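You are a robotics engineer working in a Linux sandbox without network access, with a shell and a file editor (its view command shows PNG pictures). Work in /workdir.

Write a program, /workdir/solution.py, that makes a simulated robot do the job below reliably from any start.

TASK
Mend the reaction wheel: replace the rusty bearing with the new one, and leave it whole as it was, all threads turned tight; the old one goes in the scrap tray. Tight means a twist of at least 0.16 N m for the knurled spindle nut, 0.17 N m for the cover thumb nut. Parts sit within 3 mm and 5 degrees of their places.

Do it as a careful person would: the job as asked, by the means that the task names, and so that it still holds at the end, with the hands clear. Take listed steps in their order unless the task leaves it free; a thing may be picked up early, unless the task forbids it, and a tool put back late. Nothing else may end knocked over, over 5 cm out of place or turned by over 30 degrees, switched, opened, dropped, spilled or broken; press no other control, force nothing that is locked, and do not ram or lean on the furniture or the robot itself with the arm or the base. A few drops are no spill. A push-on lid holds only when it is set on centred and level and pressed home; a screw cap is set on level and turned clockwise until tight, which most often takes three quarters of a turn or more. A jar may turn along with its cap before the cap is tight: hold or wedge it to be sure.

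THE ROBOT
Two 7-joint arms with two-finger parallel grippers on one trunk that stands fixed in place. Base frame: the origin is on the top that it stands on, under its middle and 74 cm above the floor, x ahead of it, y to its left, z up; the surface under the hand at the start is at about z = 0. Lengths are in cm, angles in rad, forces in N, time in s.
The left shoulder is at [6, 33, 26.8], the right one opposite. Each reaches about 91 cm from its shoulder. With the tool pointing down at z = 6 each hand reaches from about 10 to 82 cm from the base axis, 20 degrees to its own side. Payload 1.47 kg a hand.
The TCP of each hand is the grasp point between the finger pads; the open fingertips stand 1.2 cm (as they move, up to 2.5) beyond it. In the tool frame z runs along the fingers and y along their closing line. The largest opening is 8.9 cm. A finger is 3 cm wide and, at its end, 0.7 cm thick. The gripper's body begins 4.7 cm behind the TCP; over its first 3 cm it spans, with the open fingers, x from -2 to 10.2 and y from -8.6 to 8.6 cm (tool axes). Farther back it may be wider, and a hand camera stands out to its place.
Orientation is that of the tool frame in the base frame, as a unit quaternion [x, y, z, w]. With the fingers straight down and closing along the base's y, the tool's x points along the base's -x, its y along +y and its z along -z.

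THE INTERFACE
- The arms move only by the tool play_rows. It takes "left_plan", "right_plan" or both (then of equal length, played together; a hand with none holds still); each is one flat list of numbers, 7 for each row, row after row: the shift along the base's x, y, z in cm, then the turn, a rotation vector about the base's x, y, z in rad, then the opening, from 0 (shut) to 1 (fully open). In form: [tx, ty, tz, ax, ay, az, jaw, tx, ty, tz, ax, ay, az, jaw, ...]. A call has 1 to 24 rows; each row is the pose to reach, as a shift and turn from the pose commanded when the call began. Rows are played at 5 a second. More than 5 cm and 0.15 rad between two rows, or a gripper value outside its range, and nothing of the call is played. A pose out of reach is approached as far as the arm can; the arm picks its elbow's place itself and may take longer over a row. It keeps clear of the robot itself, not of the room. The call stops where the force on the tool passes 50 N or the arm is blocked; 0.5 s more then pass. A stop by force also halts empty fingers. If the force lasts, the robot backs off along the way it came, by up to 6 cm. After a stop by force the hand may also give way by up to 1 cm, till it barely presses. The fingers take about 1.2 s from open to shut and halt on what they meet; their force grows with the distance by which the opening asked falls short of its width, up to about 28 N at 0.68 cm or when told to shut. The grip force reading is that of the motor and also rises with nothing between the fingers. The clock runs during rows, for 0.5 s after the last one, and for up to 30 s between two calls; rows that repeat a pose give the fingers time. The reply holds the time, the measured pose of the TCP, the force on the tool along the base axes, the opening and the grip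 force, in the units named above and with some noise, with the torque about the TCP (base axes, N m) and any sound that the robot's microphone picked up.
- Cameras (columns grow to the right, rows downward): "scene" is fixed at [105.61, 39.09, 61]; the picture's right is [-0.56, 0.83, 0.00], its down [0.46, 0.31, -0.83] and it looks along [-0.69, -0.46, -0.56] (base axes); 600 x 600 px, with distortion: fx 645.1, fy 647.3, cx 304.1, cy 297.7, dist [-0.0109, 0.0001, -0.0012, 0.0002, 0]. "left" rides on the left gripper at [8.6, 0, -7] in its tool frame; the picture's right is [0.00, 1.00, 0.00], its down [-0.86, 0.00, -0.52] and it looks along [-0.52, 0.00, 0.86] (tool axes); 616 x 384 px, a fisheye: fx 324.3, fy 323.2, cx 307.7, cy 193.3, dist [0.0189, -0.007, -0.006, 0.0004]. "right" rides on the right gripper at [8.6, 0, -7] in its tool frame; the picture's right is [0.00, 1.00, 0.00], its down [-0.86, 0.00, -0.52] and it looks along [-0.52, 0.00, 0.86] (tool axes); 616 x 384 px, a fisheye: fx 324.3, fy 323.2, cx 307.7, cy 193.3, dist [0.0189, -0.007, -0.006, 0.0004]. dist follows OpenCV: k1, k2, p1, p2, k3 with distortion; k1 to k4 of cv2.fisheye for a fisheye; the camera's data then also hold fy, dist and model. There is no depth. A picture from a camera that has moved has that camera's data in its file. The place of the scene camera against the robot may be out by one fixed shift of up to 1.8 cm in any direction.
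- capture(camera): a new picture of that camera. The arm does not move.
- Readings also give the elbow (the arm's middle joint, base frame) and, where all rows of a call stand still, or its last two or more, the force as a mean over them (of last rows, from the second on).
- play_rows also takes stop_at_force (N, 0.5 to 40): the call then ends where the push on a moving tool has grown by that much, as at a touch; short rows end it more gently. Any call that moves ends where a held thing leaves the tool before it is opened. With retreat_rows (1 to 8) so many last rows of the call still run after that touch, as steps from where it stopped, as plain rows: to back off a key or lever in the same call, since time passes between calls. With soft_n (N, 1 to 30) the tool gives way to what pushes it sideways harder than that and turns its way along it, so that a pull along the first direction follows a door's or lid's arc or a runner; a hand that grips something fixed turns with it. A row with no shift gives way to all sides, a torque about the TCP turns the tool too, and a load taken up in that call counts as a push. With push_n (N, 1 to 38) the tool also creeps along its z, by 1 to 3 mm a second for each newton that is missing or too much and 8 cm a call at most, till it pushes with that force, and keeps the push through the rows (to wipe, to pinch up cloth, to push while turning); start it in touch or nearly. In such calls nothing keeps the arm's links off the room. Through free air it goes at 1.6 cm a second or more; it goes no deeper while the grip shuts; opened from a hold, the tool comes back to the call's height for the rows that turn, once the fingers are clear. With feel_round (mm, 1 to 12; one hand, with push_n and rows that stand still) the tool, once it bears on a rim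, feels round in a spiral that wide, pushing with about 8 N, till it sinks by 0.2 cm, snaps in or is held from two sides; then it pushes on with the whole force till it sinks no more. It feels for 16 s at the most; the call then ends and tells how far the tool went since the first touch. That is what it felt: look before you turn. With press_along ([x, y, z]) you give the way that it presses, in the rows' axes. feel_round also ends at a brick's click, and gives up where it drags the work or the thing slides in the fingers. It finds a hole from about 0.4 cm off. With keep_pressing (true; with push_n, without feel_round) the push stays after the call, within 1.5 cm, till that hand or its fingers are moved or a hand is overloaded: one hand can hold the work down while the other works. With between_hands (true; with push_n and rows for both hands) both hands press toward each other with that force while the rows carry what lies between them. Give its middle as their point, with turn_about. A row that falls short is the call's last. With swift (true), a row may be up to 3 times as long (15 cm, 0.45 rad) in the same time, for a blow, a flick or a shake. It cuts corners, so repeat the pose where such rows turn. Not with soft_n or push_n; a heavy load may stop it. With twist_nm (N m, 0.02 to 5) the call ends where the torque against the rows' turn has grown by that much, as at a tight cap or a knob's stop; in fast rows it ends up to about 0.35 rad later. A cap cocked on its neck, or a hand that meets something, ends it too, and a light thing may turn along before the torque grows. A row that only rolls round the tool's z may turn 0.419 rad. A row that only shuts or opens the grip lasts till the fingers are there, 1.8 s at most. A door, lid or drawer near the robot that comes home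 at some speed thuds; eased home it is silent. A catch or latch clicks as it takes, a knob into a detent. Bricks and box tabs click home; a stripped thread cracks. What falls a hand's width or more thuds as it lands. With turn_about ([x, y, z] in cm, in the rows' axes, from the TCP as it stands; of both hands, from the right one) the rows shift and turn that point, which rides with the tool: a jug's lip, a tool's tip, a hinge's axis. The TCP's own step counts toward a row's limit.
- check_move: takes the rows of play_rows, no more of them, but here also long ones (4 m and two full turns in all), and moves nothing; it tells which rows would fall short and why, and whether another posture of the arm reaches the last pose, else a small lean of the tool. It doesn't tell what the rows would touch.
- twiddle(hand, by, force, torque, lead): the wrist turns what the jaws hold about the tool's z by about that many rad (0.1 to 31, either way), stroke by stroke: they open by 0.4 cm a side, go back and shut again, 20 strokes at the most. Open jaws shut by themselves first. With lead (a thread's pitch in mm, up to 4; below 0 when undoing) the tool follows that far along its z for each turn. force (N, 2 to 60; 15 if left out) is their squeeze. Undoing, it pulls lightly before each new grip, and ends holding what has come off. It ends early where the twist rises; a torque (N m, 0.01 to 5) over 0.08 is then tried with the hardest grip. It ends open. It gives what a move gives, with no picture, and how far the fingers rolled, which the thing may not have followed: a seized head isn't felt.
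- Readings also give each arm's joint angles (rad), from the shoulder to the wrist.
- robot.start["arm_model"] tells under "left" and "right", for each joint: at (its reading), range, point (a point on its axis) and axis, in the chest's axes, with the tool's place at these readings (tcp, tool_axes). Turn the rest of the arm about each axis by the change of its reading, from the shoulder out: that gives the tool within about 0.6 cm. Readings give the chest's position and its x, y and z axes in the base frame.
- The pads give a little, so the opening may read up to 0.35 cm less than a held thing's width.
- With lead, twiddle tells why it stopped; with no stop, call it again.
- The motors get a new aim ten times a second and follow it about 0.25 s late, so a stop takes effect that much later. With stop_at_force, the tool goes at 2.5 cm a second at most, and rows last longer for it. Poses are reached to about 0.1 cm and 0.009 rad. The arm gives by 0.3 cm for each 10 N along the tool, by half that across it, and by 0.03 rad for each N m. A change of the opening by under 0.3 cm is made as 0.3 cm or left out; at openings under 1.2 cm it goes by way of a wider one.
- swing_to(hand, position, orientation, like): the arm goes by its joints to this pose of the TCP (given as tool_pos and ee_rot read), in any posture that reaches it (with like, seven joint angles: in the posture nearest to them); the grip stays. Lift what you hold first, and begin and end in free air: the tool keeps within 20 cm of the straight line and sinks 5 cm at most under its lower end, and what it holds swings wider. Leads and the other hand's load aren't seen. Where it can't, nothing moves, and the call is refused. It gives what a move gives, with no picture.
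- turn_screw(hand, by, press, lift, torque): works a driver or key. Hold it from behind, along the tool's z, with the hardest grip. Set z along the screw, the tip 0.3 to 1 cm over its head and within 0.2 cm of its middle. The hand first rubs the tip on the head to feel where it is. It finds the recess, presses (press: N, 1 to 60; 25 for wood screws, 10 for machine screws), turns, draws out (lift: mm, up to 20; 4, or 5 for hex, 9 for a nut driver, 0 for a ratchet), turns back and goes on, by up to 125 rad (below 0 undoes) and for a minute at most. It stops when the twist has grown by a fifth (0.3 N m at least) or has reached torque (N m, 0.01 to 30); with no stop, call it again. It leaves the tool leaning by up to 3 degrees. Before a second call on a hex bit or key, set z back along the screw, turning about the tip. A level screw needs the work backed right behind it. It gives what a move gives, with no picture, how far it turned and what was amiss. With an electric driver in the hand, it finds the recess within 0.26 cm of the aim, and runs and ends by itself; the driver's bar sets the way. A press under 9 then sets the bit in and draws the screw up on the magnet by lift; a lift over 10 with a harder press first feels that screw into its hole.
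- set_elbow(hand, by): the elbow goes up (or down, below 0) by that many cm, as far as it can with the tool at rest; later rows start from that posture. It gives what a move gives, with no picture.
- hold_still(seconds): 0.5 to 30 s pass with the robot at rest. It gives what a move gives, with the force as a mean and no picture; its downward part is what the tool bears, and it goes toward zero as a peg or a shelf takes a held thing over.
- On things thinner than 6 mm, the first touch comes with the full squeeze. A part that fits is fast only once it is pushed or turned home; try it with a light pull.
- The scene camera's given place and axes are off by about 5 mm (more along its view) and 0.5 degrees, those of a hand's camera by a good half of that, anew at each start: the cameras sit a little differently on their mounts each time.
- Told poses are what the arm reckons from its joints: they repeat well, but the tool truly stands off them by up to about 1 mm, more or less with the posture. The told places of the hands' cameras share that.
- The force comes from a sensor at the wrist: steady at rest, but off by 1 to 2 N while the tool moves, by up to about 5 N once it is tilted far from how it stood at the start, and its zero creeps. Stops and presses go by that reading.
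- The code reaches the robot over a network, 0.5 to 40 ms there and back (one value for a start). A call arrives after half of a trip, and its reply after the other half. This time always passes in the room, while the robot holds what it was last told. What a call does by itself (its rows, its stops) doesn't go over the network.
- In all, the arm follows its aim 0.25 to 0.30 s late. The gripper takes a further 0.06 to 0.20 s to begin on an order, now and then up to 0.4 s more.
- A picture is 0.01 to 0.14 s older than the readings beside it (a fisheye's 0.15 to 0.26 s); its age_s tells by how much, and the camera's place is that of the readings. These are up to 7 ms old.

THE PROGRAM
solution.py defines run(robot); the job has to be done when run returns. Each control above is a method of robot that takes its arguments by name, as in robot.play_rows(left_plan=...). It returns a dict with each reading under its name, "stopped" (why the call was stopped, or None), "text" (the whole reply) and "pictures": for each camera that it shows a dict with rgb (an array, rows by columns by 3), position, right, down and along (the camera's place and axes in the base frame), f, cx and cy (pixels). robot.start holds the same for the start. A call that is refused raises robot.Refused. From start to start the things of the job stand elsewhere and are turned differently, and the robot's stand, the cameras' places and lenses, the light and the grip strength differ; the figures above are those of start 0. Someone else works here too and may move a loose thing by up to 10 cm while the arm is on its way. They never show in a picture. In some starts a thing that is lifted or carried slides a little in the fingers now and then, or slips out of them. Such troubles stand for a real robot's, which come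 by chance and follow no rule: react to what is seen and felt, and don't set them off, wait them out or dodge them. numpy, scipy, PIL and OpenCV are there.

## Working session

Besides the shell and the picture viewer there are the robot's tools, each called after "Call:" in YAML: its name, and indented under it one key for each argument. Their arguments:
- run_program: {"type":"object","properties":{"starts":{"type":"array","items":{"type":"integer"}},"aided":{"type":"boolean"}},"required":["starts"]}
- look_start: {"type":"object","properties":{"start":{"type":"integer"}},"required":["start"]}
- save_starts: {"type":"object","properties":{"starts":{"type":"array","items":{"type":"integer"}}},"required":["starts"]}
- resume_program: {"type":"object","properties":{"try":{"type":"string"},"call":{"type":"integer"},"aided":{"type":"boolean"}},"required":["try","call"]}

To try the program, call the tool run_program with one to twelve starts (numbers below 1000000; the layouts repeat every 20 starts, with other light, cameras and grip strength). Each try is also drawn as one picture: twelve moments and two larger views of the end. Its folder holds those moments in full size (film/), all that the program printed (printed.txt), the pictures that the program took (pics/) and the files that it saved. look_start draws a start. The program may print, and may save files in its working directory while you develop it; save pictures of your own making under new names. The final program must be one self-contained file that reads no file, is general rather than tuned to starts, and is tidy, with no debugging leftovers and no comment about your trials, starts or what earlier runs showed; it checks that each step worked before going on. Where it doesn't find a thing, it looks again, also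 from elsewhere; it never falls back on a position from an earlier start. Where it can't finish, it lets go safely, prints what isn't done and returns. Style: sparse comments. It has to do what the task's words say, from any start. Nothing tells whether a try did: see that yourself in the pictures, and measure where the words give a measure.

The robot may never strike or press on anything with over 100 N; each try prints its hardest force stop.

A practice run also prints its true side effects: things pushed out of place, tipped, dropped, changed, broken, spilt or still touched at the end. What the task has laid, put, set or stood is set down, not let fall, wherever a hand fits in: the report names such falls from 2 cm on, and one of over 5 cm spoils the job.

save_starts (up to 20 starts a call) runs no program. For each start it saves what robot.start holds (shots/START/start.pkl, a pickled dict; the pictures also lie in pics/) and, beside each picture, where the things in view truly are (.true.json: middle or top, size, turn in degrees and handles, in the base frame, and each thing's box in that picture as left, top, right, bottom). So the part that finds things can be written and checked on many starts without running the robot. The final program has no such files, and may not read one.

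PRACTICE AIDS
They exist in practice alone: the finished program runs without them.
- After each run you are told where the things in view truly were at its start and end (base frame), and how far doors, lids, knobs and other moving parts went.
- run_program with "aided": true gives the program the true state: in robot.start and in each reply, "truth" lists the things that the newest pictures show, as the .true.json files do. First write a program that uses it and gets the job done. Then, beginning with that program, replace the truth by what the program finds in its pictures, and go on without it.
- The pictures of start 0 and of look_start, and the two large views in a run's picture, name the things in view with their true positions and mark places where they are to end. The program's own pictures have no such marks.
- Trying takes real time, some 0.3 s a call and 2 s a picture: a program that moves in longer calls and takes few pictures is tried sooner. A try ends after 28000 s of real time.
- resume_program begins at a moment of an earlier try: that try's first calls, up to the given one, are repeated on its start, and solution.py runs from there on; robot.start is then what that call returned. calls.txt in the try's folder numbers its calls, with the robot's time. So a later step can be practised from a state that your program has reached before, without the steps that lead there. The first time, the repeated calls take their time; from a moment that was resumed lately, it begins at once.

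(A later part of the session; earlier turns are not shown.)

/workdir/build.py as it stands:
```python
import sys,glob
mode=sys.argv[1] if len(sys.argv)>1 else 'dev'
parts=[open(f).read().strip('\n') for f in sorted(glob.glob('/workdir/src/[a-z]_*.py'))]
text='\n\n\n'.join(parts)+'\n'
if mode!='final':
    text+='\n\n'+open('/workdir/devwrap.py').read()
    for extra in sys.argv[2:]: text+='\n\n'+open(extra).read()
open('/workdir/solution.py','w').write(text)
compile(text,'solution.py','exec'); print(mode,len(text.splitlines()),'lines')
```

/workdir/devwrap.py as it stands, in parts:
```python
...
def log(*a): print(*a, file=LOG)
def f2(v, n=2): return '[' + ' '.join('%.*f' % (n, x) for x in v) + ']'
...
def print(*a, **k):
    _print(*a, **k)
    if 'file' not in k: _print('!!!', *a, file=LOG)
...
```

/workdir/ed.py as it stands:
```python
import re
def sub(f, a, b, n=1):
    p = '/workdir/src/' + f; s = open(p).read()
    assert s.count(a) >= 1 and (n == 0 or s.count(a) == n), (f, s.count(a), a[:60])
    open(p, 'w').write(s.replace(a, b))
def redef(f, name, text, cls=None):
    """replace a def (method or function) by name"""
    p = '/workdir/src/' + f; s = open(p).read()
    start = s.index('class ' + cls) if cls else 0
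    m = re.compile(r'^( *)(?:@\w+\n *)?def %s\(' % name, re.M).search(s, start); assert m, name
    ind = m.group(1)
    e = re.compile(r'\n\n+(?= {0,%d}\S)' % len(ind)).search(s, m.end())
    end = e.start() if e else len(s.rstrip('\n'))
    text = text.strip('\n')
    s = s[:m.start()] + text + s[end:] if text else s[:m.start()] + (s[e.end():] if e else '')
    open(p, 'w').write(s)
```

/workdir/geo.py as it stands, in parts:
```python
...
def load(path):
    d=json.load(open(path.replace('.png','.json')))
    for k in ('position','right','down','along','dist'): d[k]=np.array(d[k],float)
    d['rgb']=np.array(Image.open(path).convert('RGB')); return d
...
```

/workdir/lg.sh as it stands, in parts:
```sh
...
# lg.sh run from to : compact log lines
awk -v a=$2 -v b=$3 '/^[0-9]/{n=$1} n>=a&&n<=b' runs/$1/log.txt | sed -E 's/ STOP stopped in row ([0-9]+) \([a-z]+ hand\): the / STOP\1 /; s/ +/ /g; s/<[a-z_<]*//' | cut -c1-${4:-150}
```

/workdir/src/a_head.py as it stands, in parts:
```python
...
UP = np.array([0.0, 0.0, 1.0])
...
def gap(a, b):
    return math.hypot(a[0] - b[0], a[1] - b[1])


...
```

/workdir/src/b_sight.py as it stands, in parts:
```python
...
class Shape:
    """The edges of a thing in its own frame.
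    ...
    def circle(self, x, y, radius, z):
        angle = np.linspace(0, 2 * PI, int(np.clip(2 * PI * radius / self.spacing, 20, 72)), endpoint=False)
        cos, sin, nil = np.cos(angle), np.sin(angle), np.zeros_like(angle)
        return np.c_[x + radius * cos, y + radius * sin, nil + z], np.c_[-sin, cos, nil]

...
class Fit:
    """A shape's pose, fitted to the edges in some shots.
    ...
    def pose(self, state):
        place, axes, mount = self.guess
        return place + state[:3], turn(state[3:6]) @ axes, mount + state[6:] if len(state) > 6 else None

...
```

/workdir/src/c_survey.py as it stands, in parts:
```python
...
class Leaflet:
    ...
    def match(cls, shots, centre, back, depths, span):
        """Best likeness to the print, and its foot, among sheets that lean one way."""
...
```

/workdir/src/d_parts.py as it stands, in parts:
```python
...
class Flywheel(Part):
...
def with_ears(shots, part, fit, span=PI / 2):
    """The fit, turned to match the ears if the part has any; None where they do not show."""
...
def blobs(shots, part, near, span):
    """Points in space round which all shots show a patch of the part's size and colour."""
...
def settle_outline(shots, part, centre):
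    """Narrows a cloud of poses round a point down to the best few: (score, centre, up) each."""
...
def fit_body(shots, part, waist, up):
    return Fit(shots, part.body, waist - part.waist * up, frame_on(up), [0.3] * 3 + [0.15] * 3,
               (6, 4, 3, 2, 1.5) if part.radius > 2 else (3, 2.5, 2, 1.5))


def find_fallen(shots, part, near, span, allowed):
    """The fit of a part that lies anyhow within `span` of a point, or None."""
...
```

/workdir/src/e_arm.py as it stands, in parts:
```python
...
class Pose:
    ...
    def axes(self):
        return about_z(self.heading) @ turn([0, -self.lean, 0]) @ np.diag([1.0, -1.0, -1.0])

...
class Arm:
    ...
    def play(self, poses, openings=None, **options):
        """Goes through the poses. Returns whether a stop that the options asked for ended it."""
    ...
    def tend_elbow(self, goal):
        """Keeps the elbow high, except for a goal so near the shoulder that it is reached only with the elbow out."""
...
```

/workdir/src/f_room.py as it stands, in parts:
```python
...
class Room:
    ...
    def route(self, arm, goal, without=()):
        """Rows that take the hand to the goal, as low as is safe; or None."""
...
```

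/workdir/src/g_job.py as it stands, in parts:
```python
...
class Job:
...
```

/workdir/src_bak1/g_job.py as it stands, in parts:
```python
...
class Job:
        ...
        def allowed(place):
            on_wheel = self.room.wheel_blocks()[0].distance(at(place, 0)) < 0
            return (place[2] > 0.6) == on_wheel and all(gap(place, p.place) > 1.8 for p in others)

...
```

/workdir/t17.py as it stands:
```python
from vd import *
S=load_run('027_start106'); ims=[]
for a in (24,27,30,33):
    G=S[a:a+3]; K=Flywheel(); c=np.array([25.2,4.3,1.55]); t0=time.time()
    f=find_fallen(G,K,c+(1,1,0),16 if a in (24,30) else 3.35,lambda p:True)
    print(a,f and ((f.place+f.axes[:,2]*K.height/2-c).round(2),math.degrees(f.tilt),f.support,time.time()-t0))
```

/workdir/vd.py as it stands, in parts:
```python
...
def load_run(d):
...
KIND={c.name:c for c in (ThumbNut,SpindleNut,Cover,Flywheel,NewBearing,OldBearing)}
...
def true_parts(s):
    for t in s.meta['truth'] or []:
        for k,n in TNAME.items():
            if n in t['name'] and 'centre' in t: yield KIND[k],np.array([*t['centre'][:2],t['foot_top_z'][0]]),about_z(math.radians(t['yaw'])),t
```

```bash
cd /workdir && cat > t18.py <<'E'
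from vd import *
S=load_run('027_start106'); G=S[24:36]; K=Flywheel()
f=fit_body(G,K,np.array([25.3,4.3,2.3]),-UP)
for z in np.arange(0,1.7,0.15):
    row=[]
    for r in np.arange(0.4,4.0,0.05):
        s=Fit(G,Shape([],[(0,0,r,z)],spacing=0.2),f.place,f.axes,[0]*6,(1.5,)).support
        row.append(s)
    row=np.array(row); R=np.arange(0.4,4.0,0.05)
    print('%.2f'%z,[(round(float(R[i]),2),round(float(row[i]),2)) for i in range(1,len(R)-1) if row[i]>=row[i-1] and row[i]>=row[i+1] and row[i]>0.35])
E
python3 t18.py
```

```text
0.00 [(1.85, 0.53), (3.7, 0.8)]
0.15 [(1.55, 0.42), (1.7, 0.35), (1.8, 0.44), (2.0, 0.52), (3.75, 0.7)]
0.30 [(1.6, 0.54), (1.75, 0.46), (2.05, 0.66), (3.8, 0.53)]
0.45 [(1.7, 0.53), (2.0, 0.57), (3.85, 0.37)]
0.60 [(1.45, 0.37), (1.7, 0.56), (1.95, 0.46), (2.2, 0.45), (3.5, 0.37)]
0.75 [(1.45, 0.48), (1.85, 0.48), (2.15, 0.46), (3.5, 0.43)]
0.90 [(1.55, 0.51), (1.85, 0.56), (2.1, 0.47), (3.55, 0.5)]
1.05 [(0.65, 0.43), (1.6, 0.56), (1.85, 0.43), (2.1, 0.47), (3.6, 0.52)]
1.20 [(0.55, 0.7), (1.65, 0.5), (2.05, 0.53), (3.65, 0.51)]
1.35 [(0.55, 0.71), (1.25, 0.37), (1.7, 0.55), (2.0, 0.46), (3.75, 0.51)]
1.50 [(0.5, 0.43), (0.6, 0.44), (1.75, 0.46), (1.95, 0.39), (3.35, 0.36), (3.8, 0.46)]
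1.65 [(1.85, 0.49), (3.85, 0.38)]
```

```bash
cd /workdir && cat > t19.py <<'E'
from vd import *
def groups(S):
    G = [s for s in S if s and ('search' in s.meta['who'] or 'look_cl' in s.meta['who'])]
    return [G[i:i + 3] for i in range(0, len(G) - 2, 3)]
for d, gis, name in (('023_start8', (0,1), 'flywheel'), ('023_start8', (1,), 'cover'), ('023_start17', (0,1), 'cover'), ('023_start4', (0,), 'flywheel'), ('019_start4', (0,), 'cover'),('027_start106',(0,1,2,3),'flywheel'),('027_start101',(0,1),'cover'),('027_start108',(0,1),'flywheel'),('027_start100',(0,1),'flywheel')):
  GG=groups(load_run(d))
  for gi in gis:
    G=GG[gi]; K = KIND[name](); T = [t for s in G for t in true_parts(s) if t[0].name == name]
    if not T: continue
    t=T[0][3]; c=np.array(t['centre'])
    f=find_fallen(G,K,c,4,lambda p:True)
    if not f: print(d,gi,'none'); continue
    up=f.axes[:,2]*np.sign(f.axes[2,2]); waist=f.place+K.waist*f.axes[:,2]
    a=fit_body(G,K,waist,up); b=fit_body(G,K,waist,-up)
    crown=Shape(K.shape.solids,[q for q in K.shape.circles if q[3]>3],spacing=0.2)
    print(d,gi,name,t['tilt'],'up %.2f down %.2f'%(a.support,b.support),'crown %.2f'%Fit(G,crown,a.place,a.axes,[0.03]*3+[0]*3,(2,1.5)).support,'ears',[bool(with_ears(G,K,x)) for x in (a,b)])
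E
python3 t19.py
```

```text
023_start8 0 flywheel 14 up 0.66 down 0.76 crown 0.60 ears [True, True]
023_start8 1 flywheel 14 up 0.71 down 0.86 crown 0.61 ears [True, True]
023_start8 1 cover 0 up 0.58 down 0.52 crown 0.58 ears [True, True]
023_start17 0 cover 31 up 0.49 down 0.74 crown 0.34 ears [True, True]
023_start17 1 cover 31 up 0.52 down 0.78 crown 0.34 ears [True, True]
023_start4 0 flywheel 0 up 0.63 down 0.75 crown 0.58 ears [True, True]
019_start4 0 cover 0 up 0.60 down 0.48 crown 0.79 ears [True, True]
027_start106 0 flywheel 180 up 0.50 down 0.82 crown 0.14 ears [True, True]
027_start106 1 flywheel 180 up 0.45 down 0.63 crown 0.15 ears [True, True]
027_start106 2 flywheel 180 up 0.46 down 0.64 crown 0.17 ears [True, True]
027_start106 3 flywheel 180 up 0.44 down 0.62 crown 0.15 ears [True, True]
027_start101 0 cover 0 up 0.52 down 0.71 crown 0.28 ears [True, True]
027_start101 1 none
027_start108 0 flywheel 0 up 0.64 down 0.80 crown 0.46 ears [True, True]
027_start108 1 flywheel 0 up 0.58 down 0.68 crown 0.49 ears [True, True]
027_start100 0 flywheel 0 up 0.67 down 0.79 crown 0.62 ears [True, True]
027_start100 1 flywheel 0 up 0.69 down 0.75 crown 0.68 ears [True, True]
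```

```bash
cd /workdir && cat > e8.py <<'E'
from ed import *
redef('d_parts.py','find_fallen','''
def right_way_up(shots, part, waist, up):
    """The fit of a part whose axis is roughly known, but not which end of it is the top."""
    fits = sorted((fit_body(shots, part, waist, u) for u in (up, -up, UP, -UP)), key=lambda f: -f.support - 0.04 * f.axes[2, 2])
    if part.radius > 2:
        upright = next(f for f in fits if f.axes[2, 2] > 0)
        knob = Shape(part.shape.solids, [circle for circle in part.shape.circles if circle[3] > 3], spacing=0.2)
        if Fit(shots, knob, upright.place, upright.axes, [0.03] * 3 + [0] * 3, (2, 1.5)).support > 0.22:
            return upright
    return fits[0]


def find_fallen(shots, part, near, span, allowed):
    """The fit of a part that lies anyhow within `span` of a point, or None."""
    guesses = [settle_outline(shots, part, point) for point in [p for p in blobs(shots, part, near, span) if allowed(p)][:8]]
    fits = []
    for score, centre, up in sorted(guesses, key=lambda g: -g[0])[:3]:
        fit = right_way_up(shots, part, centre + (part.waist - part.height / 2) * up, up)
        if allowed(centre) and score > 0.35 and fit.support > 0.3:
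            fits.append((score + fit.support, fit))
    return with_ears(shots, part, max(fits, key=lambda f: f[0])[1]) if fits else None
''')
E
python3 e8.py; python3 t17.py; python3 t13.py
cat > x_drop.py <<'E'
# drop tests: let go of carried parts at random moments
import random
RND = random.Random(); DROPPED = {}; DROP_P = [0.6]
_real_travel = Job.travel
def _travel(self, goal, without=()):
    arm = self.arm
    step = traceback.extract_stack()
    key = (id(arm.load.part), 'on' if any(f.name == 'put_on' for f in step) else 'off') if arm.load else None
    if key and key not in DROPPED and gap(arm.pose.place, goal.place) > 6:
        DROPPED[key] = 1
        if RND.random() < DROP_P[0]:
            arm.tend_elbow(goal)
            rows = self.room.route(arm, goal, without)
            if rows:
                k = RND.randrange(0, min(len(rows), 20)); part = arm.load.part
                rows = (rows + rows[-1:] * 3)[:k + 3]; load, arm.load = arm.load, None
                arm.play(rows, [0] * k + [part.width + 2.5] * 3)
                log('   DROP', part.name, key[1], 'row', k, 'at', f2(rows[k].place), 'from wheel %.1f' % gap(rows[k].place, self.room.wheel))
                arm.load = load
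                arm.play([arm.pose] * 2, [0, 0])
    return _real_travel(self, goal, without)
Job.travel = _travel
_rr = real_run
def real_run(robot):
    RND.seed(int(robot.start['left_tool_pos'][0] * 1000) + int(robot.start['right_tool_pos'][1] * 77000))
    _rr(robot)
E
python3 build.py dev x_drop.py
```

```text
24 (array([ 0.09, -0.04, -0.04]), 179.31837746899103, 0.8132725358009338, 1.8948276042938232)
27 (array([ 0.09,  0.03, -0.05]), 178.19103793914167, 0.6391322612762451, 1.0581045150756836)
30 (array([ 0.11, -0.02, -0.07]), 178.8299331035137, 0.6653383374214172, 1.9856948852539062)
33 (array([ 0.11, -0.02, -0.04]), 179.31654281987193, 0.6410555839538574, 1.2192065715789795)
023_start8 0 flywheel err [ 0.16 -0.06  0.04] tilt 13/14 sup 0.66 1.4s
023_start8 0 thumb nut err [  8.19 -14.98   4.92] tilt 3/0 sup 0.36 2.0s
023_start8 0 spindle nut err [ 1.85  0.94 -1.12] tilt 50/0 sup 0.38 2.0s
023_start8 new bearing NONE {'name': 'new bearing', 'centre': [72.3, 11.2, 0.7], 'size': [3.2, 3.2, 1.4], 'yaw': -71.0, 'tilt': 0, 'foot_top_z': [0.0, 1.4]}
023_start8 1 flywheel err [ 0.17 -0.05 -0.04] tilt 13/14 sup 0.71 2.2s
023_start8 1 cover err [-0.09 -0.3  -0.49] tilt 2/0 sup 0.59 3.0s
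023_start17 0 cover err [ 0.09 -0.13  0.04] tilt 30/31 sup 0.49 2.5s
023_start17 0 thumb nut err [ 0.08 -0.07 -0.09] tilt 96/90 sup 0.43 2.0s
023_start17 0 new bearing err [ -0.3 -12.7   4.4] tilt 72/0 sup 0.52 2.4s
023_start17 1 cover err [ 0.11 -0.11  0.08] tilt 30/31 sup 0.52 2.4s
023_start17 1 thumb nut err [ 0.11 -0.05 -0.25] tilt 93/90 sup 0.44 1.5s
019_start5 0 spindle nut err [-0.04 -0.02 -0.13] tilt 4/180 sup 0.62 2.1s
019_start5 0 thumb nut err [ 0.   -0.    0.08] tilt 1/0 sup 0.63 2.4s
023_start4 0 flywheel err [ 0.11  0.11 -0.05] tilt 1/0 sup 0.63 1.2s
019_start3 0 rusty bearing err [ 0.01 -0.08  0.02] tilt 1/0 sup 0.63 3.0s
019_start4 0 cover err [ 0.11  0.08 -0.05] tilt 1/0 sup 0.60 3.8s
dev 2099 lines
```

Call:
run_program:
  starts: [127,120,121,122,123,124,125,126,128,132,133,135]
  aided: true

```text
start 127: the program ran to its end; ended at 251 s after 173 calls; force stops 0; side effects: none; picture: runs/028_start127/film.png
truly, at the start (base frame, cm): new bearing middle [20.0, -13.2, 0.7], turned -2.0 degrees; domed wheel cover middle [8.7, -10.5, 6.9], turned 90.0 degrees; cover thumb nut middle [8.7, -17.3, 6.6], turned 90.0 degrees; cover thumb nut middle [8.7, -3.7, 6.6], turned 90.0 degrees; scrap top [11.4, 12.7, 0.4], turned -145.0 degrees; scrap tray middle [11.4, 12.7, 1.3], turned -145.0 degrees
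truly, at the end (base frame, cm): new bearing middle [20.0, -13.2, 0.7], turned -2.0 degrees; domed wheel cover middle [8.7, -10.5, 6.9], turned 90.0 degrees; cover thumb nut middle [26.7, 11.6, 1.0], turned 65.0 degrees; cover thumb nut middle [8.7, -3.7, 6.6], turned 90.0 degrees; scrap top [11.4, 12.7, 0.4], turned -145.0 degrees
the thumb nut slipped out of the fingers
no way to get the hand there
no way to get the hand there
no way to get the hand there
no way to get the hand there
no way to get the hand there
no way to get the hand there
no way to get the hand there
no way to get the hand there
no way to get the hand there
no way to get the hand there
no way to get the hand there
no way to get the hand there
Stopped: giving up on the thumb nut. Not done: take off the thumb nut; take off the cover; take off the spindle nut; take off the flywheel; lay the rusty bearing in the tray; fit the new bearing; fit the flywheel; fit the spindle nut; fit the cover; fit the thumb nut; fit the thumb nut; check that the first thumb nut is still tight.

start 120: the program ran to its end; ended at 842 s after 603 calls; force stops 0; side effects: none; picture: runs/028_start120/film.png
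truly, at the start (base frame, cm): new bearing middle [66.8, 2.5, 0.7], turned -43.0 degrees; domed wheel cover middle [55.5, 3.7, 6.9], turned -180.0 degrees; cover thumb nut middle [62.3, 3.7, 6.6], turned -180.0 degrees; cover thumb nut middle [48.7, 3.7, 6.6], turned -180.0 degrees; scrap top [29.2, -13.7, 0.4], turned -144.0 degrees; scrap tray middle [29.2, -13.7, 1.3], turned -144.0 degrees; leaflet middle [65.1, -21.0, 13.3], turned -167.0 degrees; wiring chart middle [55.5, -53.6, 13.3], turned 0.0 degrees
truly, at the end (base frame, cm): new bearing middle [66.8, 2.5, 0.7], turned -43.0 degrees; brass flywheel middle [71.8, 27.8, 1.6], turned 40.0 degrees; domed wheel cover middle [32.0, 9.1, 1.7], turned 137.0 degrees; knurled spindle nut middle [39.0, -4.3, 0.8], turned 142.0 degrees; cover thumb nut middle [47.5, 18.2, 1.0], turned 6.0 degrees; cover thumb nut middle [55.5, 18.1, 1.0], turned 120.0 degrees; rusty bearing middle [55.5, 3.7, 3.7], turned 180.0 degrees; scrap top [29.2, -13.7, 0.4], turned -144.0 degrees; wiring chart middle [55.5, -53.6, 13.3], turned 0.0 degrees
the thumb nut slipped out of the fingers
the thumb nut slipped out of the fingers
the thumb nut slipped out of the fingers
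the cover slipped out of the fingers
the flywheel slipped out of the fingers
the flywheel lies so that the hand cannot take it
the flywheel lies so that the hand cannot take it
the flywheel lies so that the hand cannot take it
Stopped: giving up on the flywheel. Not done: take off the flywheel; lay the rusty bearing in the tray; fit the new bearing; fit the flywheel; fit the spindle nut; fit the cover; fit the thumb nut; fit the thumb nut; check that the first thumb nut is still tight.

start 121: the simulator could not run this start; take another

start 122: the program ran to its end; ended at 3064 s after 2563 calls; force stops 0; side effects: none; picture: runs/028_start122/film.png
truly, at the start (base frame, cm): new bearing middle [25.8, 5.3, 0.7], turned 6.0 degrees; domed wheel cover middle [44.5, -3.7, 6.9], turned 0.0 degrees; cover thumb nut middle [37.7, -3.7, 6.6], turned 0.0 degrees; cover thumb nut middle [51.3, -3.7, 6.6], turned 0.0 degrees; scrap top [76.0, -8.7, 0.4], turned 1.0 degrees; leaflet middle [56.4, 26.5, 13.3], turned -4.0 degrees
truly, at the end (base frame, cm): new bearing middle [44.5, -3.7, 3.7], turned -20.0 degrees; domed wheel cover middle [44.6, -3.8, 6.9], turned 0.0 degrees; cover thumb nut middle [14.9, 3.1, 1.1], turned -174.0 degrees; cover thumb nut middle [28.0, -4.3, 1.0], turned 78.0 degrees; rusty bearing middle [76.2, -9.0, 1.1], turned -74.0 degrees; scrap top [76.0, -8.7, 0.4], turned 1.0 degrees; wiring chart middle [44.5, 53.6, 13.3], turned 180.0 degrees
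the thumb nut slipped out of the fingers
the thumb nut slipped out of the fingers
the thumb nut does not stay where it is seen
the thumb nut does not stay where it is seen
the cover slipped out of the fingers
the spindle nut slipped out of the fingers
the fingers met something at the spindle nut
the flywheel slipped out of the fingers
the rusty bearing slipped out of the fingers
the flywheel slipped out of the fingers
the spindle nut slipped out of the fingers
the thumb nut does not stay where it is seen
the thumb nut does not stay where it is seen
the thumb nut does not stay where it is seen
the thumb nut does not stay where it is seen
the thumb nut does not stay where it is seen
the fingers met something at the thumb nut
the thumb nut does not stay where it is seen
the thumb nut does not stay where it is seen
the fingers met something at the thumb nut
the fingers met something at the thumb nut
the thumb nut does not stay where it is seen
the thumb nut does not stay where it is seen
Stopped: giving up on the thumb nut. Not done: fit the thumb nut; fit the thumb nut; check that the first thumb nut is still tight.

start 123: the program ran to its end; ended at 1482 s after 912 calls; force stops 0; side effects: none; picture: runs/028_start123/film.png
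truly, at the start (base frame, cm): new bearing middle [21.1, 26.2, 0.7], turned -132.0 degrees; domed wheel cover middle [21.3, 10.5, 6.9], turned -90.0 degrees; cover thumb nut middle [21.3, 17.3, 6.6], turned -90.0 degrees; cover thumb nut middle [21.3, 3.7, 6.6], turned -90.0 degrees; scrap top [18.8, -22.1, 0.4], turned -84.0 degrees; leaflet middle [51.4, 1.8, 13.3], turned -92.0 degrees; wiring chart middle [78.6, 10.5, 13.3], turned 90.0 degrees
truly, at the end (base frame, cm): new bearing middle [21.3, 10.5, 3.7], turned -134.0 degrees; brass flywheel middle [21.3, 10.5, 4.7], turned -92.0 degrees; domed wheel cover middle [21.3, 10.6, 6.9], turned 90.0 degrees; knurled spindle nut middle [21.3, 10.5, 7.0], turned 141.0 degrees; cover thumb nut middle [21.3, 17.3, 6.6], turned 71.0 degrees; cover thumb nut middle [21.3, 3.7, 6.6], turned 18.0 degrees; rusty bearing middle [18.7, -22.3, 1.1], turned -156.0 degrees; scrap top [18.8, -22.1, 0.4], turned -84.0 degrees
the thumb nut slipped out of the fingers
the thumb nut slipped out of the fingers
the cover slipped out of the fingers
the spindle nut slipped out of the fingers
the fingers missed the new bearing
the spindle nut slipped out of the fingers
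the cover slipped out of the fingers
the thumb nut slipped out of the fingers
The wheel is mended and the rusty bearing lies in the tray.

start 124: the program ran to its end; ended at 401 s after 259 calls; force stops 0; side effects: pressed on repair bench with the arm or base; picture: runs/028_start124/film.png
truly, at the start (base frame, cm): new bearing middle [35.6, 26.0, 0.7], turned -25.0 degrees; domed wheel cover middle [29.6, 13.6, 6.9], turned -135.0 degrees; cover thumb nut middle [34.4, 18.4, 6.6], turned -135.0 degrees; cover thumb nut middle [24.7, 8.8, 6.6], turned -135.0 degrees; scrap top [17.0, -7.5, 0.4], turned -158.0 degrees; leaflet middle [51.6, 1.3, 13.3], turned -136.0 degrees; wiring chart middle [70.1, -27.0, 13.3], turned 45.0 degrees; scrap tray middle [17.0, -7.5, 1.3], turned -158.0 degrees
truly, at the end (base frame, cm): new bearing middle [35.6, 26.0, 0.7], turned -25.0 degrees; domed wheel cover middle [29.6, 13.6, 6.9], turned -135.0 degrees; cover thumb nut middle [34.4, 18.4, 6.6], turned -135.0 degrees; cover thumb nut middle [55.0, 30.8, 1.0], turned 73.0 degrees; scrap top [17.0, -7.5, 0.4], turned -158.0 degrees
the thumb nut slipped out of the fingers
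the left arm met something
the left arm met something
the left arm met something
the left arm met something
the left arm met something
the left arm met something
the left arm met something
the left arm met something
the left arm met something
the left arm met something
the left arm met something
Stopped: giving up on the thumb nut. Not done: take off the thumb nut; take off the thumb nut; take off the cover; take off the spindle nut; take off the flywheel; lay the rusty bearing in the tray; fit the new bearing; fit the flywheel; fit the spindle nut; fit the cover; fit the thumb nut; fit the thumb nut; check that the first thumb nut is still tight.
the left arm met something

start 125: the program ran to its end; ended at 1664 s after 1492 calls; force stops 0; side effects: none; picture: runs/028_start125/film.png
truly, at the start (base frame, cm): new bearing middle [36.8, 18.9, 0.7], turned -25.0 degrees; domed wheel cover middle [26.3, 15.5, 6.9], turned -90.0 degrees; cover thumb nut middle [26.3, 22.3, 6.6], turned -90.0 degrees; cover thumb nut middle [26.3, 8.7, 6.6], turned -90.0 degrees; scrap top [23.4, -18.5, 0.4], turned -62.0 degrees; leaflet middle [54.5, 20.7, 13.3], turned -94.0 degrees; scrap tray middle [23.4, -18.5, 1.3], turned -62.0 degrees
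truly, at the end (base frame, cm): new bearing middle [36.8, 18.9, 0.7], turned -25.0 degrees; domed wheel cover middle [26.3, 15.5, 6.9], turned -90.0 degrees; cover thumb nut middle [26.3, 22.3, 6.6], turned -90.0 degrees; cover thumb nut middle [24.5, -2.5, 1.0], turned -16.0 degrees; scrap top [23.4, -18.5, 0.4], turned -62.0 degrees
the thumb nut slipped out of the fingers
the thumb nut does not stay where it is seen
the thumb nut does not stay where it is seen
the thumb nut does not stay where it is seen
the thumb nut does not stay where it is seen
the thumb nut does not stay where it is seen
the thumb nut does not stay where it is seen
the thumb nut does not stay where it is seen
the thumb nut does not stay where it is seen
the thumb nut does not stay where it is seen
the thumb nut does not stay where it is seen
the thumb nut does not stay where it is seen
Stopped: giving up on the thumb nut. Not done: take off the thumb nut; take off the thumb nut; take off the cover; take off the spindle nut; take off the flywheel; lay the rusty bearing in the tray; fit the new bearing; fit the flywheel; fit the spindle nut; fit the cover; fit the thumb nut; fit the thumb nut; check that the first thumb nut is still tight.

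start 126: the program ran to its end; ended at 1094 s after 762 calls; force stops 0; side effects: pressed on repair bench with the arm or base; picture: runs/028_start126/film.png
truly, at the start (base frame, cm): new bearing middle [47.2, 33.7, 0.7], turned 105.0 degrees; domed wheel cover middle [33.1, 17.1, 6.9], turned -135.0 degrees; cover thumb nut middle [37.9, 21.9, 6.6], turned -135.0 degrees; cover thumb nut middle [28.3, 12.3, 6.6], turned -135.0 degrees; scrap top [20.6, -3.9, 0.4], turned -75.0 degrees; leaflet middle [45.9, -7.7, 13.3], turned -133.0 degrees; scrap tray middle [20.6, -3.9, 1.3], turned -75.0 degrees
truly, at the end (base frame, cm): brass flywheel middle [33.2, 17.1, 4.7], turned -135.0 degrees; domed wheel cover middle [63.2, 24.2, 1.7], turned -146.0 degrees; knurled spindle nut middle [57.3, 36.4, 1.4], turned -104.0 degrees; cover thumb nut middle [48.4, 24.9, 1.0], turned -131.0 degrees; cover thumb nut middle [37.1, 35.2, 1.0], turned -43.0 degrees; rusty bearing middle [20.7, -3.9, 1.1], turned -104.0 degrees; scrap top [20.6, -3.9, 0.4], turned -75.0 degrees
the thumb nut slipped out of the fingers
the cover slipped out of the fingers
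the fingers missed the cover
the cover lies so that the hand cannot take it
the cover lies so that the hand cannot take it
the fingers missed the cover
the spindle nut slipped out of the fingers
the flywheel slipped out of the fingers
the new bearing slipped out of the fingers
the spindle nut slipped out of the fingers
the spindle nut shifted in the fingers
the left arm met something
the left arm met something
the left arm met something
the left arm met something
the left arm met something
the left arm met something
the left arm met something
the left arm met something
the left arm met something
the left arm met something
Stopped: giving up on the spindle nut. Not done: fit the spindle nut; fit the cover; fit the thumb nut; fit the thumb nut; check that the first thumb nut is still tight.
the left arm met something

start 128: the program ran to its end; ended at 739 s after 497 calls; force stops 0; side effects: rw nut0 on the floor; picture: runs/028_start128/film.png
truly, at the start (base frame, cm): new bearing middle [72.3, 11.2, 0.7], turned -71.0 degrees; domed wheel cover middle [55.5, 3.7, 6.9], turned -180.0 degrees; cover thumb nut middle [62.3, 3.7, 6.6], turned -180.0 degrees; cover thumb nut middle [48.7, 3.7, 6.6], turned -180.0 degrees; scrap top [33.2, 4.7, 0.4], turned 161.0 degrees; leaflet middle [65.6, -19.1, 13.3], turned -164.0 degrees; scrap tray middle [33.2, 4.7, 1.3], turned 161.0 degrees; wiring chart middle [55.5, -53.6, 13.3], turned 0.0 degrees
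truly, at the end (base frame, cm): new bearing middle [55.5, 3.7, 3.7], turned -94.0 degrees; brass flywheel middle [46.8, 21.6, 1.6], turned -55.0 degrees; domed wheel cover middle [28.5, -13.7, 1.7], turned 116.0 degrees; knurled spindle nut middle [63.1, 21.4, 0.8], turned -173.0 degrees; cover thumb nut middle [55.5, 18.4, 1.0], turned -170.0 degrees; rusty bearing middle [32.6, 5.3, 1.1], turned 114.0 degrees; scrap top [33.2, 4.7, 0.4], turned 161.0 degrees; wiring chart middle [55.5, -53.6, 13.3], turned 0.0 degrees
the spindle nut slipped out of the fingers
the flywheel slipped out of the fingers
the rusty bearing slipped out of the fingers
the new bearing slipped out of the fingers
the flywheel slipped out of the fingers
the flywheel lies so that the hand cannot take it
the flywheel lies so that the hand cannot take it
the flywheel lies so that the hand cannot take it
Stopped: giving up on the flywheel. Not done: fit the flywheel; fit the spindle nut; fit the cover; fit the thumb nut; fit the thumb nut; check that the first thumb nut is still tight.

start 132: the program ran to its end; ended at 1234 s after 770 calls; force stops 0; side effects: rw worn was dropped, not set down; pressed on repair bench with the arm or base; picture: runs/028_start132/film.png
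truly, at the start (base frame, cm): new bearing middle [61.8, 9.1, 0.7], turned 6.0 degrees; domed wheel cover middle [45.5, 3.7, 6.9], turned -180.0 degrees; cover thumb nut middle [52.3, 3.7, 6.6], turned -180.0 degrees; cover thumb nut middle [38.7, 3.7, 6.6], turned -180.0 degrees; scrap top [18.4, -8.5, 0.4], turned -159.0 degrees; leaflet middle [55.3, -16.4, 13.3], turned 178.0 degrees; scrap tray middle [18.4, -8.5, 1.3], turned -159.0 degrees
truly, at the end (base frame, cm): brass flywheel middle [45.5, 3.7, 4.7], turned -118.0 degrees; domed wheel cover middle [23.0, 11.1, 1.7], turned 128.0 degrees; knurled spindle nut middle [59.7, 19.0, 1.4], turned -123.0 degrees; cover thumb nut middle [37.5, 18.1, 1.0], turned 177.0 degrees; cover thumb nut middle [45.9, 20.9, 1.2], turned 175.0 degrees; rusty bearing middle [20.0, -8.2, 1.1], turned 149.0 degrees; scrap top [18.4, -8.6, 0.4], turned -159.0 degrees; wiring chart middle [45.5, -53.6, 13.3], turned 0.0 degrees
the spindle nut slipped out of the fingers
the flywheel slipped out of the fingers
the rusty bearing slipped out of the fingers
the new bearing slipped out of the fingers
the flywheel slipped out of the fingers
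the spindle nut does not catch its thread
the spindle nut does not catch its thread
the spindle nut does not catch its thread
the spindle nut does not catch its thread
the spindle nut shifted in the fingers
the left arm met something
the left arm met something
the left arm met something
the left arm met something
the left arm met something
the left arm met something
the left arm met something
Stopped: giving up on the spindle nut. Not done: fit the spindle nut; fit the cover; fit the thumb nut; fit the thumb nut; check that the first thumb nut is still tight.
the left arm met something

start 133: the program ran to its end; ended at 1335 s after 978 calls; force stops 0; side effects: fs chart was pushed out of place; picture: runs/028_start133/film.png
truly, at the start (base frame, cm): new bearing middle [29.6, 21.5, 0.7], turned -69.0 degrees; domed wheel cover middle [22.5, 13.6, 6.9], turned -135.0 degrees; cover thumb nut middle [27.3, 18.4, 6.6], turned -135.0 degrees; cover thumb nut middle [17.7, 8.8, 6.6], turned -135.0 degrees; scrap top [9.7, -17.4, 0.4], turned -150.0 degrees; leaflet middle [44.7, -3.1, 13.3], turned -146.0 degrees
truly, at the end (base frame, cm): new bearing middle [29.6, 21.4, 0.7], turned -70.0 degrees; brass flywheel middle [22.5, 13.6, 4.7], turned -135.0 degrees; domed wheel cover middle [34.1, 36.6, 1.7], turned 7.0 degrees; knurled spindle nut middle [42.8, 7.6, 1.5], turned 62.0 degrees; cover thumb nut middle [38.6, 20.6, 1.0], turned 1.0 degrees; cover thumb nut middle [54.5, 25.5, 1.0], turned -171.0 degrees; scrap top [9.7, -17.4, 0.4], turned -150.0 degrees
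the thumb nut slipped out of the fingers
the left arm met something
the thumb nut slipped out of the fingers
the cover slipped out of the fingers
the spindle nut slipped out of the fingers
the fingers met something at the spindle nut
the fingers met something at the spindle nut
the fingers met something at the spindle nut
the fingers met something at the spindle nut
the fingers met something at the spindle nut
the fingers met something at the spindle nut
the fingers met something at the spindle nut
the fingers met something at the spindle nut
the fingers met something at the spindle nut
the fingers met something at the spindle nut
the fingers met something at the spindle nut
Stopped: giving up on the spindle nut. Not done: take off the spindle nut; take off the flywheel; lay the rusty bearing in the tray; fit the new bearing; fit the flywheel; fit the spindle nut; fit the cover; fit the thumb nut; fit the thumb nut; check that the first thumb nut is still tight.

start 135: the program ran to its end; ended at 5788 s after 4979 calls; force stops 0; side effects: none; picture: runs/028_start135/film.png
truly, at the start (base frame, cm): new bearing middle [36.6, 14.8, 0.7], turned 29.0 degrees; domed wheel cover middle [45.5, 3.7, 6.9], turned -180.0 degrees; cover thumb nut middle [52.3, 3.7, 6.6], turned -180.0 degrees; cover thumb nut middle [38.7, 3.7, 6.6], turned -180.0 degrees; scrap top [23.2, 9.9, 0.4], turned 160.0 degrees; leaflet middle [55.4, -15.1, 13.3], turned -180.0 degrees; scrap tray middle [23.2, 9.9, 1.3], turned 160.0 degrees
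truly, at the end (base frame, cm): domed wheel cover middle [45.5, 3.7, 6.9], turned 180.0 degrees; cover thumb nut middle [38.7, 3.7, 6.6], turned -133.0 degrees; cover thumb nut middle [52.3, 3.7, 6.6], turned 72.0 degrees; rusty bearing middle [23.0, 9.9, 1.1], turned 102.0 degrees; scrap top [23.2, 9.9, 0.4], turned 160.0 degrees; wiring chart middle [45.5, -53.6, 13.3], turned 0.0 degrees
the thumb nut slipped out of the fingers
the thumb nut does not stay where it is seen
the thumb nut does not stay where it is seen
the thumb nut does not stay where it is seen
the thumb nut does not stay where it is seen
the thumb nut does not stay where it is seen
the thumb nut does not stay where it is seen
the thumb nut does not stay where it is seen
the thumb nut does not stay where it is seen
the thumb nut does not stay where it is seen
the thumb nut does not stay where it is seen
the thumb nut slipped out of the fingers
the thumb nut does not stay where it is seen
the thumb nut does not stay where it is seen
the cover slipped out of the fingers
the spindle nut slipped out of the fingers
the flywheel slipped out of the fingers
the rusty bearing slipped out of the fingers
the new bearing slipped out of the fingers
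the spindle nut slipped out of the fingers
the spindle nut slipped out of the fingers
the spindle nut slipped out of the fingers
the cover slipped out of the fingers
the thumb nut slipped out of the fingers
the thumb nut does not stay where it is seen
the fingers met something at the thumb nut
the thumb nut does not stay where it is seen
the thumb nut does not stay where it is seen
the thumb nut does not stay where it is seen
the thumb nut does not stay where it is seen
the thumb nut does not stay where it is seen
the thumb nut does not stay where it is seen
the thumb nut does not stay where it is seen
the thumb nut does not stay where it is seen
the thumb nut does not stay where it is seen
the thumb nut does not stay where it is seen
the thumb nut does not stay where it is seen
the thumb nut does not stay where it is seen
the thumb nut does not stay where it is seen
the thumb nut does not stay where it is seen
the thumb nut does not stay where it is seen
the thumb nut slipped out of the fingers
The wheel is mended and the rusty bearing lies in the tray.
```

```bash
cd /workdir; cat > drops.py <<'E'
import glob,pickle,re,sys,numpy as np
T={'thumb nut':'thumb nut','spindle nut':'spindle nut','cover':'wheel cover','flywheel':'flywheel','new bearing':'new bearing','rusty bearing':'rusty'}
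out={}
for d in sorted(glob.glob(f'/workdir/runs/{sys.argv[1]}_*')):
    try: S=pickle.load(open(d+'/shots.pkl','rb'))
    except Exception: continue
    n=0
    for l in open(d+'/log.txt'):
        m=re.match(r'(\d+) ',l)
        if m: n=int(m[1])
        m=re.match(r' +DROP (.*) (on|off) row (\d+) at \[(.*)\] from wheel (.*)',l)
        if m:
            p=np.array(m[4].split(),float); before=[s for s in S if s['n']<n][-1]
            others=[q[1] for q in before['parts'] if q[0]==m[1] and q[1] is not None] if m[1]=='thumb nut' else []
            c=[t for s in [s for s in S if s['n']>n][:6] for t in s['truth'] or [] if T[m[1]] in t['name'] and 'centre' in t and not (m[1]=='thumb nut' and t['centre'][2]>6)]
            t=min(c,key=lambda t:np.hypot(*(np.array(t['centre'])-p)[:2])-5*(t['tilt']>5),default=None)
            out.setdefault(m[1],[]).append('%s:%d z%.0f w%.0f->%s'%(d[-3:],n,p[2],float(m[5]),t and 't%d z%.1f d%.0f'%(t['tilt'],t['centre'][2],np.hypot(*(np.array(t['centre'])-p)[:2]))))
for k,v in out.items(): print(k,' | '.join(v))
E
python3 drops.py 028
```

```text
thumb nut 120:86 z7 w12->t90 z1.2 d2 | 120:165 z7 w16->t180 z1.0 d6 | 122:84 z11 w6->t180 z1.0 d21 | 122:210 z11 w12->t180 z1.0 d18 | 123:85 z13 w7->None | 123:169 z7 w15->t0 z1.0 d0 | 123:810 z14 w2->None | 124:89 z14 w1->None | 125:87 z7 w14->t180 z1.0 d5 | 126:130 z14 w4->t0 z1.0 d21 | 127:98 z11 w8->t90 z1.2 d6 | 133:85 z7 w14->t90 z1.2 d32 | 133:209 z8 w12->t51 z1.1 d9 | 135:84 z7 w12->t180 z1.0 d7 | 135:1483 z7 w12->t180 z1.0 d8 | 135:2482 z6 w18->t180 z1.0 d5 | 135:4809 z6 w13->t90 z1.2 d3
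cover 120:432 z13 w0->t0 z6.9 d0 | 122:585 z7 w25->t0 z1.7 d1 | 123:234 z7 w21->t0 z1.7 d0 | 123:667 z13 w6->t34 z4.3 d5 | 126:190 z10 w22->t12 z2.7 d1 | 133:270 z12 w15->t9 z2.4 d0 | 135:1807 z15 w11->t31 z4.1 d1
flywheel 120:525 z13 w6->t180 z1.6 d23 | 122:767 z12 w13->t7 z2.1 d1 | 122:928 z8 w23->t0 z1.6 d0 | 126:453 z8 w17->t0 z1.6 d1 | 128:249 z10 w16->t10 z2.3 d4 | 128:420 z14 w3->t180 z1.6 d17 | 132:247 z8 w26->t0 z1.6 d0 | 132:423 z13 w10->t12 z2.4 d4 | 135:1958 z8 w26->t0 z1.6 d1
spindle nut 122:670 z12 w1->t164 z5.9 d4 | 122:1001 z10 w10->t0 z0.8 d2 | 123:314 z10 w7->t0 z0.8 d9 | 123:565 z7 w13->t0 z0.8 d0 | 126:388 z6 w25->t180 z0.8 d4 | 126:600 z6 w30->t180 z0.8 d7 | 128:186 z6 w19->t0 z0.8 d0 | 132:186 z10 w5->t126 z6.4 d3 | 133:349 z12 w2->t121 z1.5 d20 | 135:1890 z6 w19->t0 z0.8 d1 | 135:2168 z12 w6->t0 z1.8 d1
rusty bearing 122:829 z12 w24->t180 z0.7 d5 | 128:311 z12 w22->t0 z1.1 d0 | 132:312 z12 w30->t0 z1.1 d1 | 135:2022 z12 w0->t0 z3.7 d0
new bearing 126:545 z12 w0->None | 128:352 z6 w18->t0 z0.7 d0 | 132:353 z6 w17->t0 z0.7 d1 | 135:2076 z6 w14->t0 z0.7 d0
```

```bash
cd /workdir && F='s/<[a-z_<]*//; s/ T\[[^]]*\]//; s/ STOP stopped in row ([0-9]+) \([a-z]+ hand\): the / STOP\1 /; s/ +/ /g'; grep -B16 -A6 -m1 'met something' runs/028_start124/log.txt | grep -v ' hold ' | sed -E "$F" | cut -c1-190; echo; grep -B8 -A3 -m1 'met something' runs/028_start133/log.txt | sed -E "$F" | cut -c1-190; echo;  grep -B6 -A3 -m1 'no way' runs/028_start127/log.txt | sed -E "$F" | cut -c1-220
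```

```text
150 212 l travel 8 [28.00 9.65 15.33] h-2.52 l0.002 F[-0.4 0.1 -0.2] w8.87 j-1.34 e53 
 fallen thumb nut shot 30 n 3 span 2.36 at [28.07 9.86 6.68] tilt 90 sup 0.30 err [-0.13 -0.04 -0.12] yaw -21.0 tilt 90
155 218 l travel 10 [27.55 8.64 15.42] h-1.94 l0.399 F[0.1 0.4 -0.2] w8.87 j-0.64 e56 
156 219 l set_opening 1 [27.55 8.65 15.41] h-1.94 l0.399 F[0.1 0.3 -0.3] w3.60 j-0.64 e56 
157 220 l settle 3 [27.52 8.69 12.22] h-1.94 l0.401 F[0.1 0.2 -0.3] w3.60 j-0.62 e56 
158 222 l settle 2 [27.64 8.65 12.23] h-1.94 l0.401 F[0.0 0.1 -0.3] w3.60 j-0.63 e56 
159 224 l feel_to 9 stop_=7 [27.66 8.63 8.37] h-1.94 l0.402 F[0.2 -0.1 -0.1] w3.60 j-0.62 e56 
160 226 l close_on 2 [27.65 8.62 8.42] h-1.94 l0.401 F[-0.7 0.2 1.2] w2.32 j-0.62 e56 
161 227 l feel_to 5 stop_=14 [27.60 8.65 10.10] h-1.94 l0.401 F[0.1 0.3 -0.6] w2.32 j-0.62 e56 
162 228 l lift 1 [27.62 8.62 11.30] h-1.94 l0.398 F[0.1 0.0 -0.7] w2.32 j-0.62 e56 
165 234 l travel 24 [53.16 30.93 5.88] h-0.04 l1.169 F[2.1 -1.1 -0.0] w2.32 j-0.81 e36 
166 235 l travel 3 [53.16 30.93 5.89] h-0.04 l1.169 F[1.9 -1.5 -0.3] w2.32 j-0.81 e36 
167 236 l lay_down 1 [53.16 30.93 5.89] h-0.04 l1.169 F[2.0 -1.5 -0.2] w2.32 j-0.81 e36 
168 238 l feel_to 7 stop_=5 [53.11 30.91 3.02] h-0.04 l1.169 F[2.1 -1.5 -0.1] w2.32 j-0.82 e33 
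169 241 l feel_to 9 stop_=3.5 [53.14 30.91 3.56] h-0.05 l1.172 F[1.8 -1.4 -0.3] w2.32 j-0.83 e33 STOP8 arm was blocked (forearm o {'the left forearm leant on something, up to 78 N': '', 'har
!!! the left arm met something
170 246 l feel_to 24 stop_=14 [53.15 30.88 12.94] h-0.04 l1.175 F[1.7 -1.3 -0.5] w2.32 j-0.76 e43 {'hardest press of base, trunk or arm so far': '77 N'}
173 248 l travel 7 [53.09 30.88 5.85] h-0.04 l1.172 F[1.9 -1.3 -0.3] w2.32 j-0.82 e36 {'hardest press of base, trunk or arm so far': '77 N'}
174 249 l lay_down 1 [53.09 30.89 5.85] h-0.04 l1.172 F[1.9 -1.4 -0.2] w2.32 j-0.82 e36 {'hardest press of base, trunk or arm so far': '77 N'}
175 251 l feel_to 7 stop_=5 [53.07 30.94 2.97] h-0.05 l1.172 F[2.0 -1.3 -0.4] w2.32 j-0.84 e33 {'hardest press of base, trunk or arm so far': '77 N'}
176 253 l feel_to 9 stop_=3.5 [53.09 30.91 2.42] h-0.05 l1.178 F[1.6 -1.3 -0.1] w2.32 j-0.84 e32 STOP8 arm was blocked (forearm o {'the left forearm leant on something, up to 55 N': '', 'har
!!! the left arm met something

155 232 l settle 3 [64.13 33.76 6.72] h-1.00 l0.400 F[-0.3 -0.2 -0.2] w3.60 j-0.73 e44 
156 235 l feel_to 9 stop_=7 [64.13 33.74 2.92] h-1.00 l0.400 F[-0.3 0.0 0.1] w3.60 j-0.71 e43 
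157 236 l close_on 2 [64.14 33.74 2.93] h-1.00 l0.400 F[-0.3 0.0 0.0] w2.36 j-0.71 e43 
158 237 l lift 2 [64.09 33.77 6.33] h-1.00 l0.399 F[-0.2 0.1 -0.3] w2.36 j-0.73 e44 
161 242 l travel 18 [52.78 25.90 5.92] h-0.15 l1.173 F[-0.3 0.3 0.1] w2.36 j-1.12 e30 
162 242 l lay_down 1 [52.78 25.90 5.93] h-0.15 l1.173 F[-0.2 0.1 -0.3] w2.36 j-1.12 e30 
163 244 l feel_to 7 stop_=5 [52.78 25.91 3.05] h-0.15 l1.173 F[-0.2 0.0 -0.2] w2.36 j-1.11 e28 
164 246 l feel_to 9 stop_=3.5 [52.89 25.82 3.27] h-0.14 l1.186 F[-0.3 0.0 -0.2] w2.36 j-1.11 e28 STOP6 arm was blocked (hand on s {'the left wrist leant on something, up to 59 N': '', 'harde
!!! the left arm met something
165 251 l feel_to 24 stop_=14 [52.84 25.78 12.52] h-0.14 l1.183 F[-0.2 0.1 -0.3] w2.36 j-1.09 e36 {'the left wrist leant on something, up to 10 N': '', 'hardest press of base, trunk or arm s
166 252 l feel_to 1 stop_=14 [52.86 25.75 12.93] h-0.14 l1.183 F[0.1 0.2 -0.2] w2.36 j-1.09 e36 {'hardest press of base, trunk or arm so far': '58 N'}
168 254 l tend_elbow set_ by=25 [52.90 25.76 12.92] h-0.15 l1.180 F[-0.4 0.2 -0.3] w2.36 j-0.15 e50 REACH {'hardest press of base, trunk or arm so far': '58 N'}

 sight thumb nut shot 22 span 2.0 at [26.42 11.58 0.00] yaw -0.0 sup 0.46 n 55 err [-0.28 -0.02 0.00] yaw 65.0 tilt 0
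 laid thumb nut tilt 0 err [-0.28 -0.02 0.00] yaw 65.0 tilt 0
=== STEP put_aside thumb nut call 144 real 272 cpu 18
145 240 r set_opening 1 [26.32 9.85 9.24] h1.44 l1.165 F[0.4 -0.1 -0.2] w3.57 j-2.34 e47 
146 check can_follow right hand would fall short: row 2, 3, 4, 5 (row 2: the arm would meet the robot's body; short by 4.4 cm and 0.419 rad; another posture of the arm reaches the last pose)
147 check can_follow right hand would fall short: row 2, 3, 4 (row 2: joint 1, 5 at its end (1 is at the shoulder); short by 3.9 cm and 0.297 rad; another posture of the arm reaches the last pose)
!!! no way to get the hand there
148 243 r feel_to 10 stop_=14 [26.41 9.82 13.00] h1.44 l1.165 F[0.5 -0.1 -0.3] w3.57 j-2.27 e49 
149 check can_follow right hand would fall short: row 1, 2, 3, 4 (row 1: joint 1 at its end (1 is at the shoulder); short by 2.0 cm and 0.175 rad; another posture of the arm reaches the last pose)
150 check can_follow right hand would fall short: row 1, 2, 3, 4, 5 (row 1: joint 1 at its end (1 is at the shoulder); short by 1.9 cm and 0.157 rad; another posture of the arm reaches the last pose)
```

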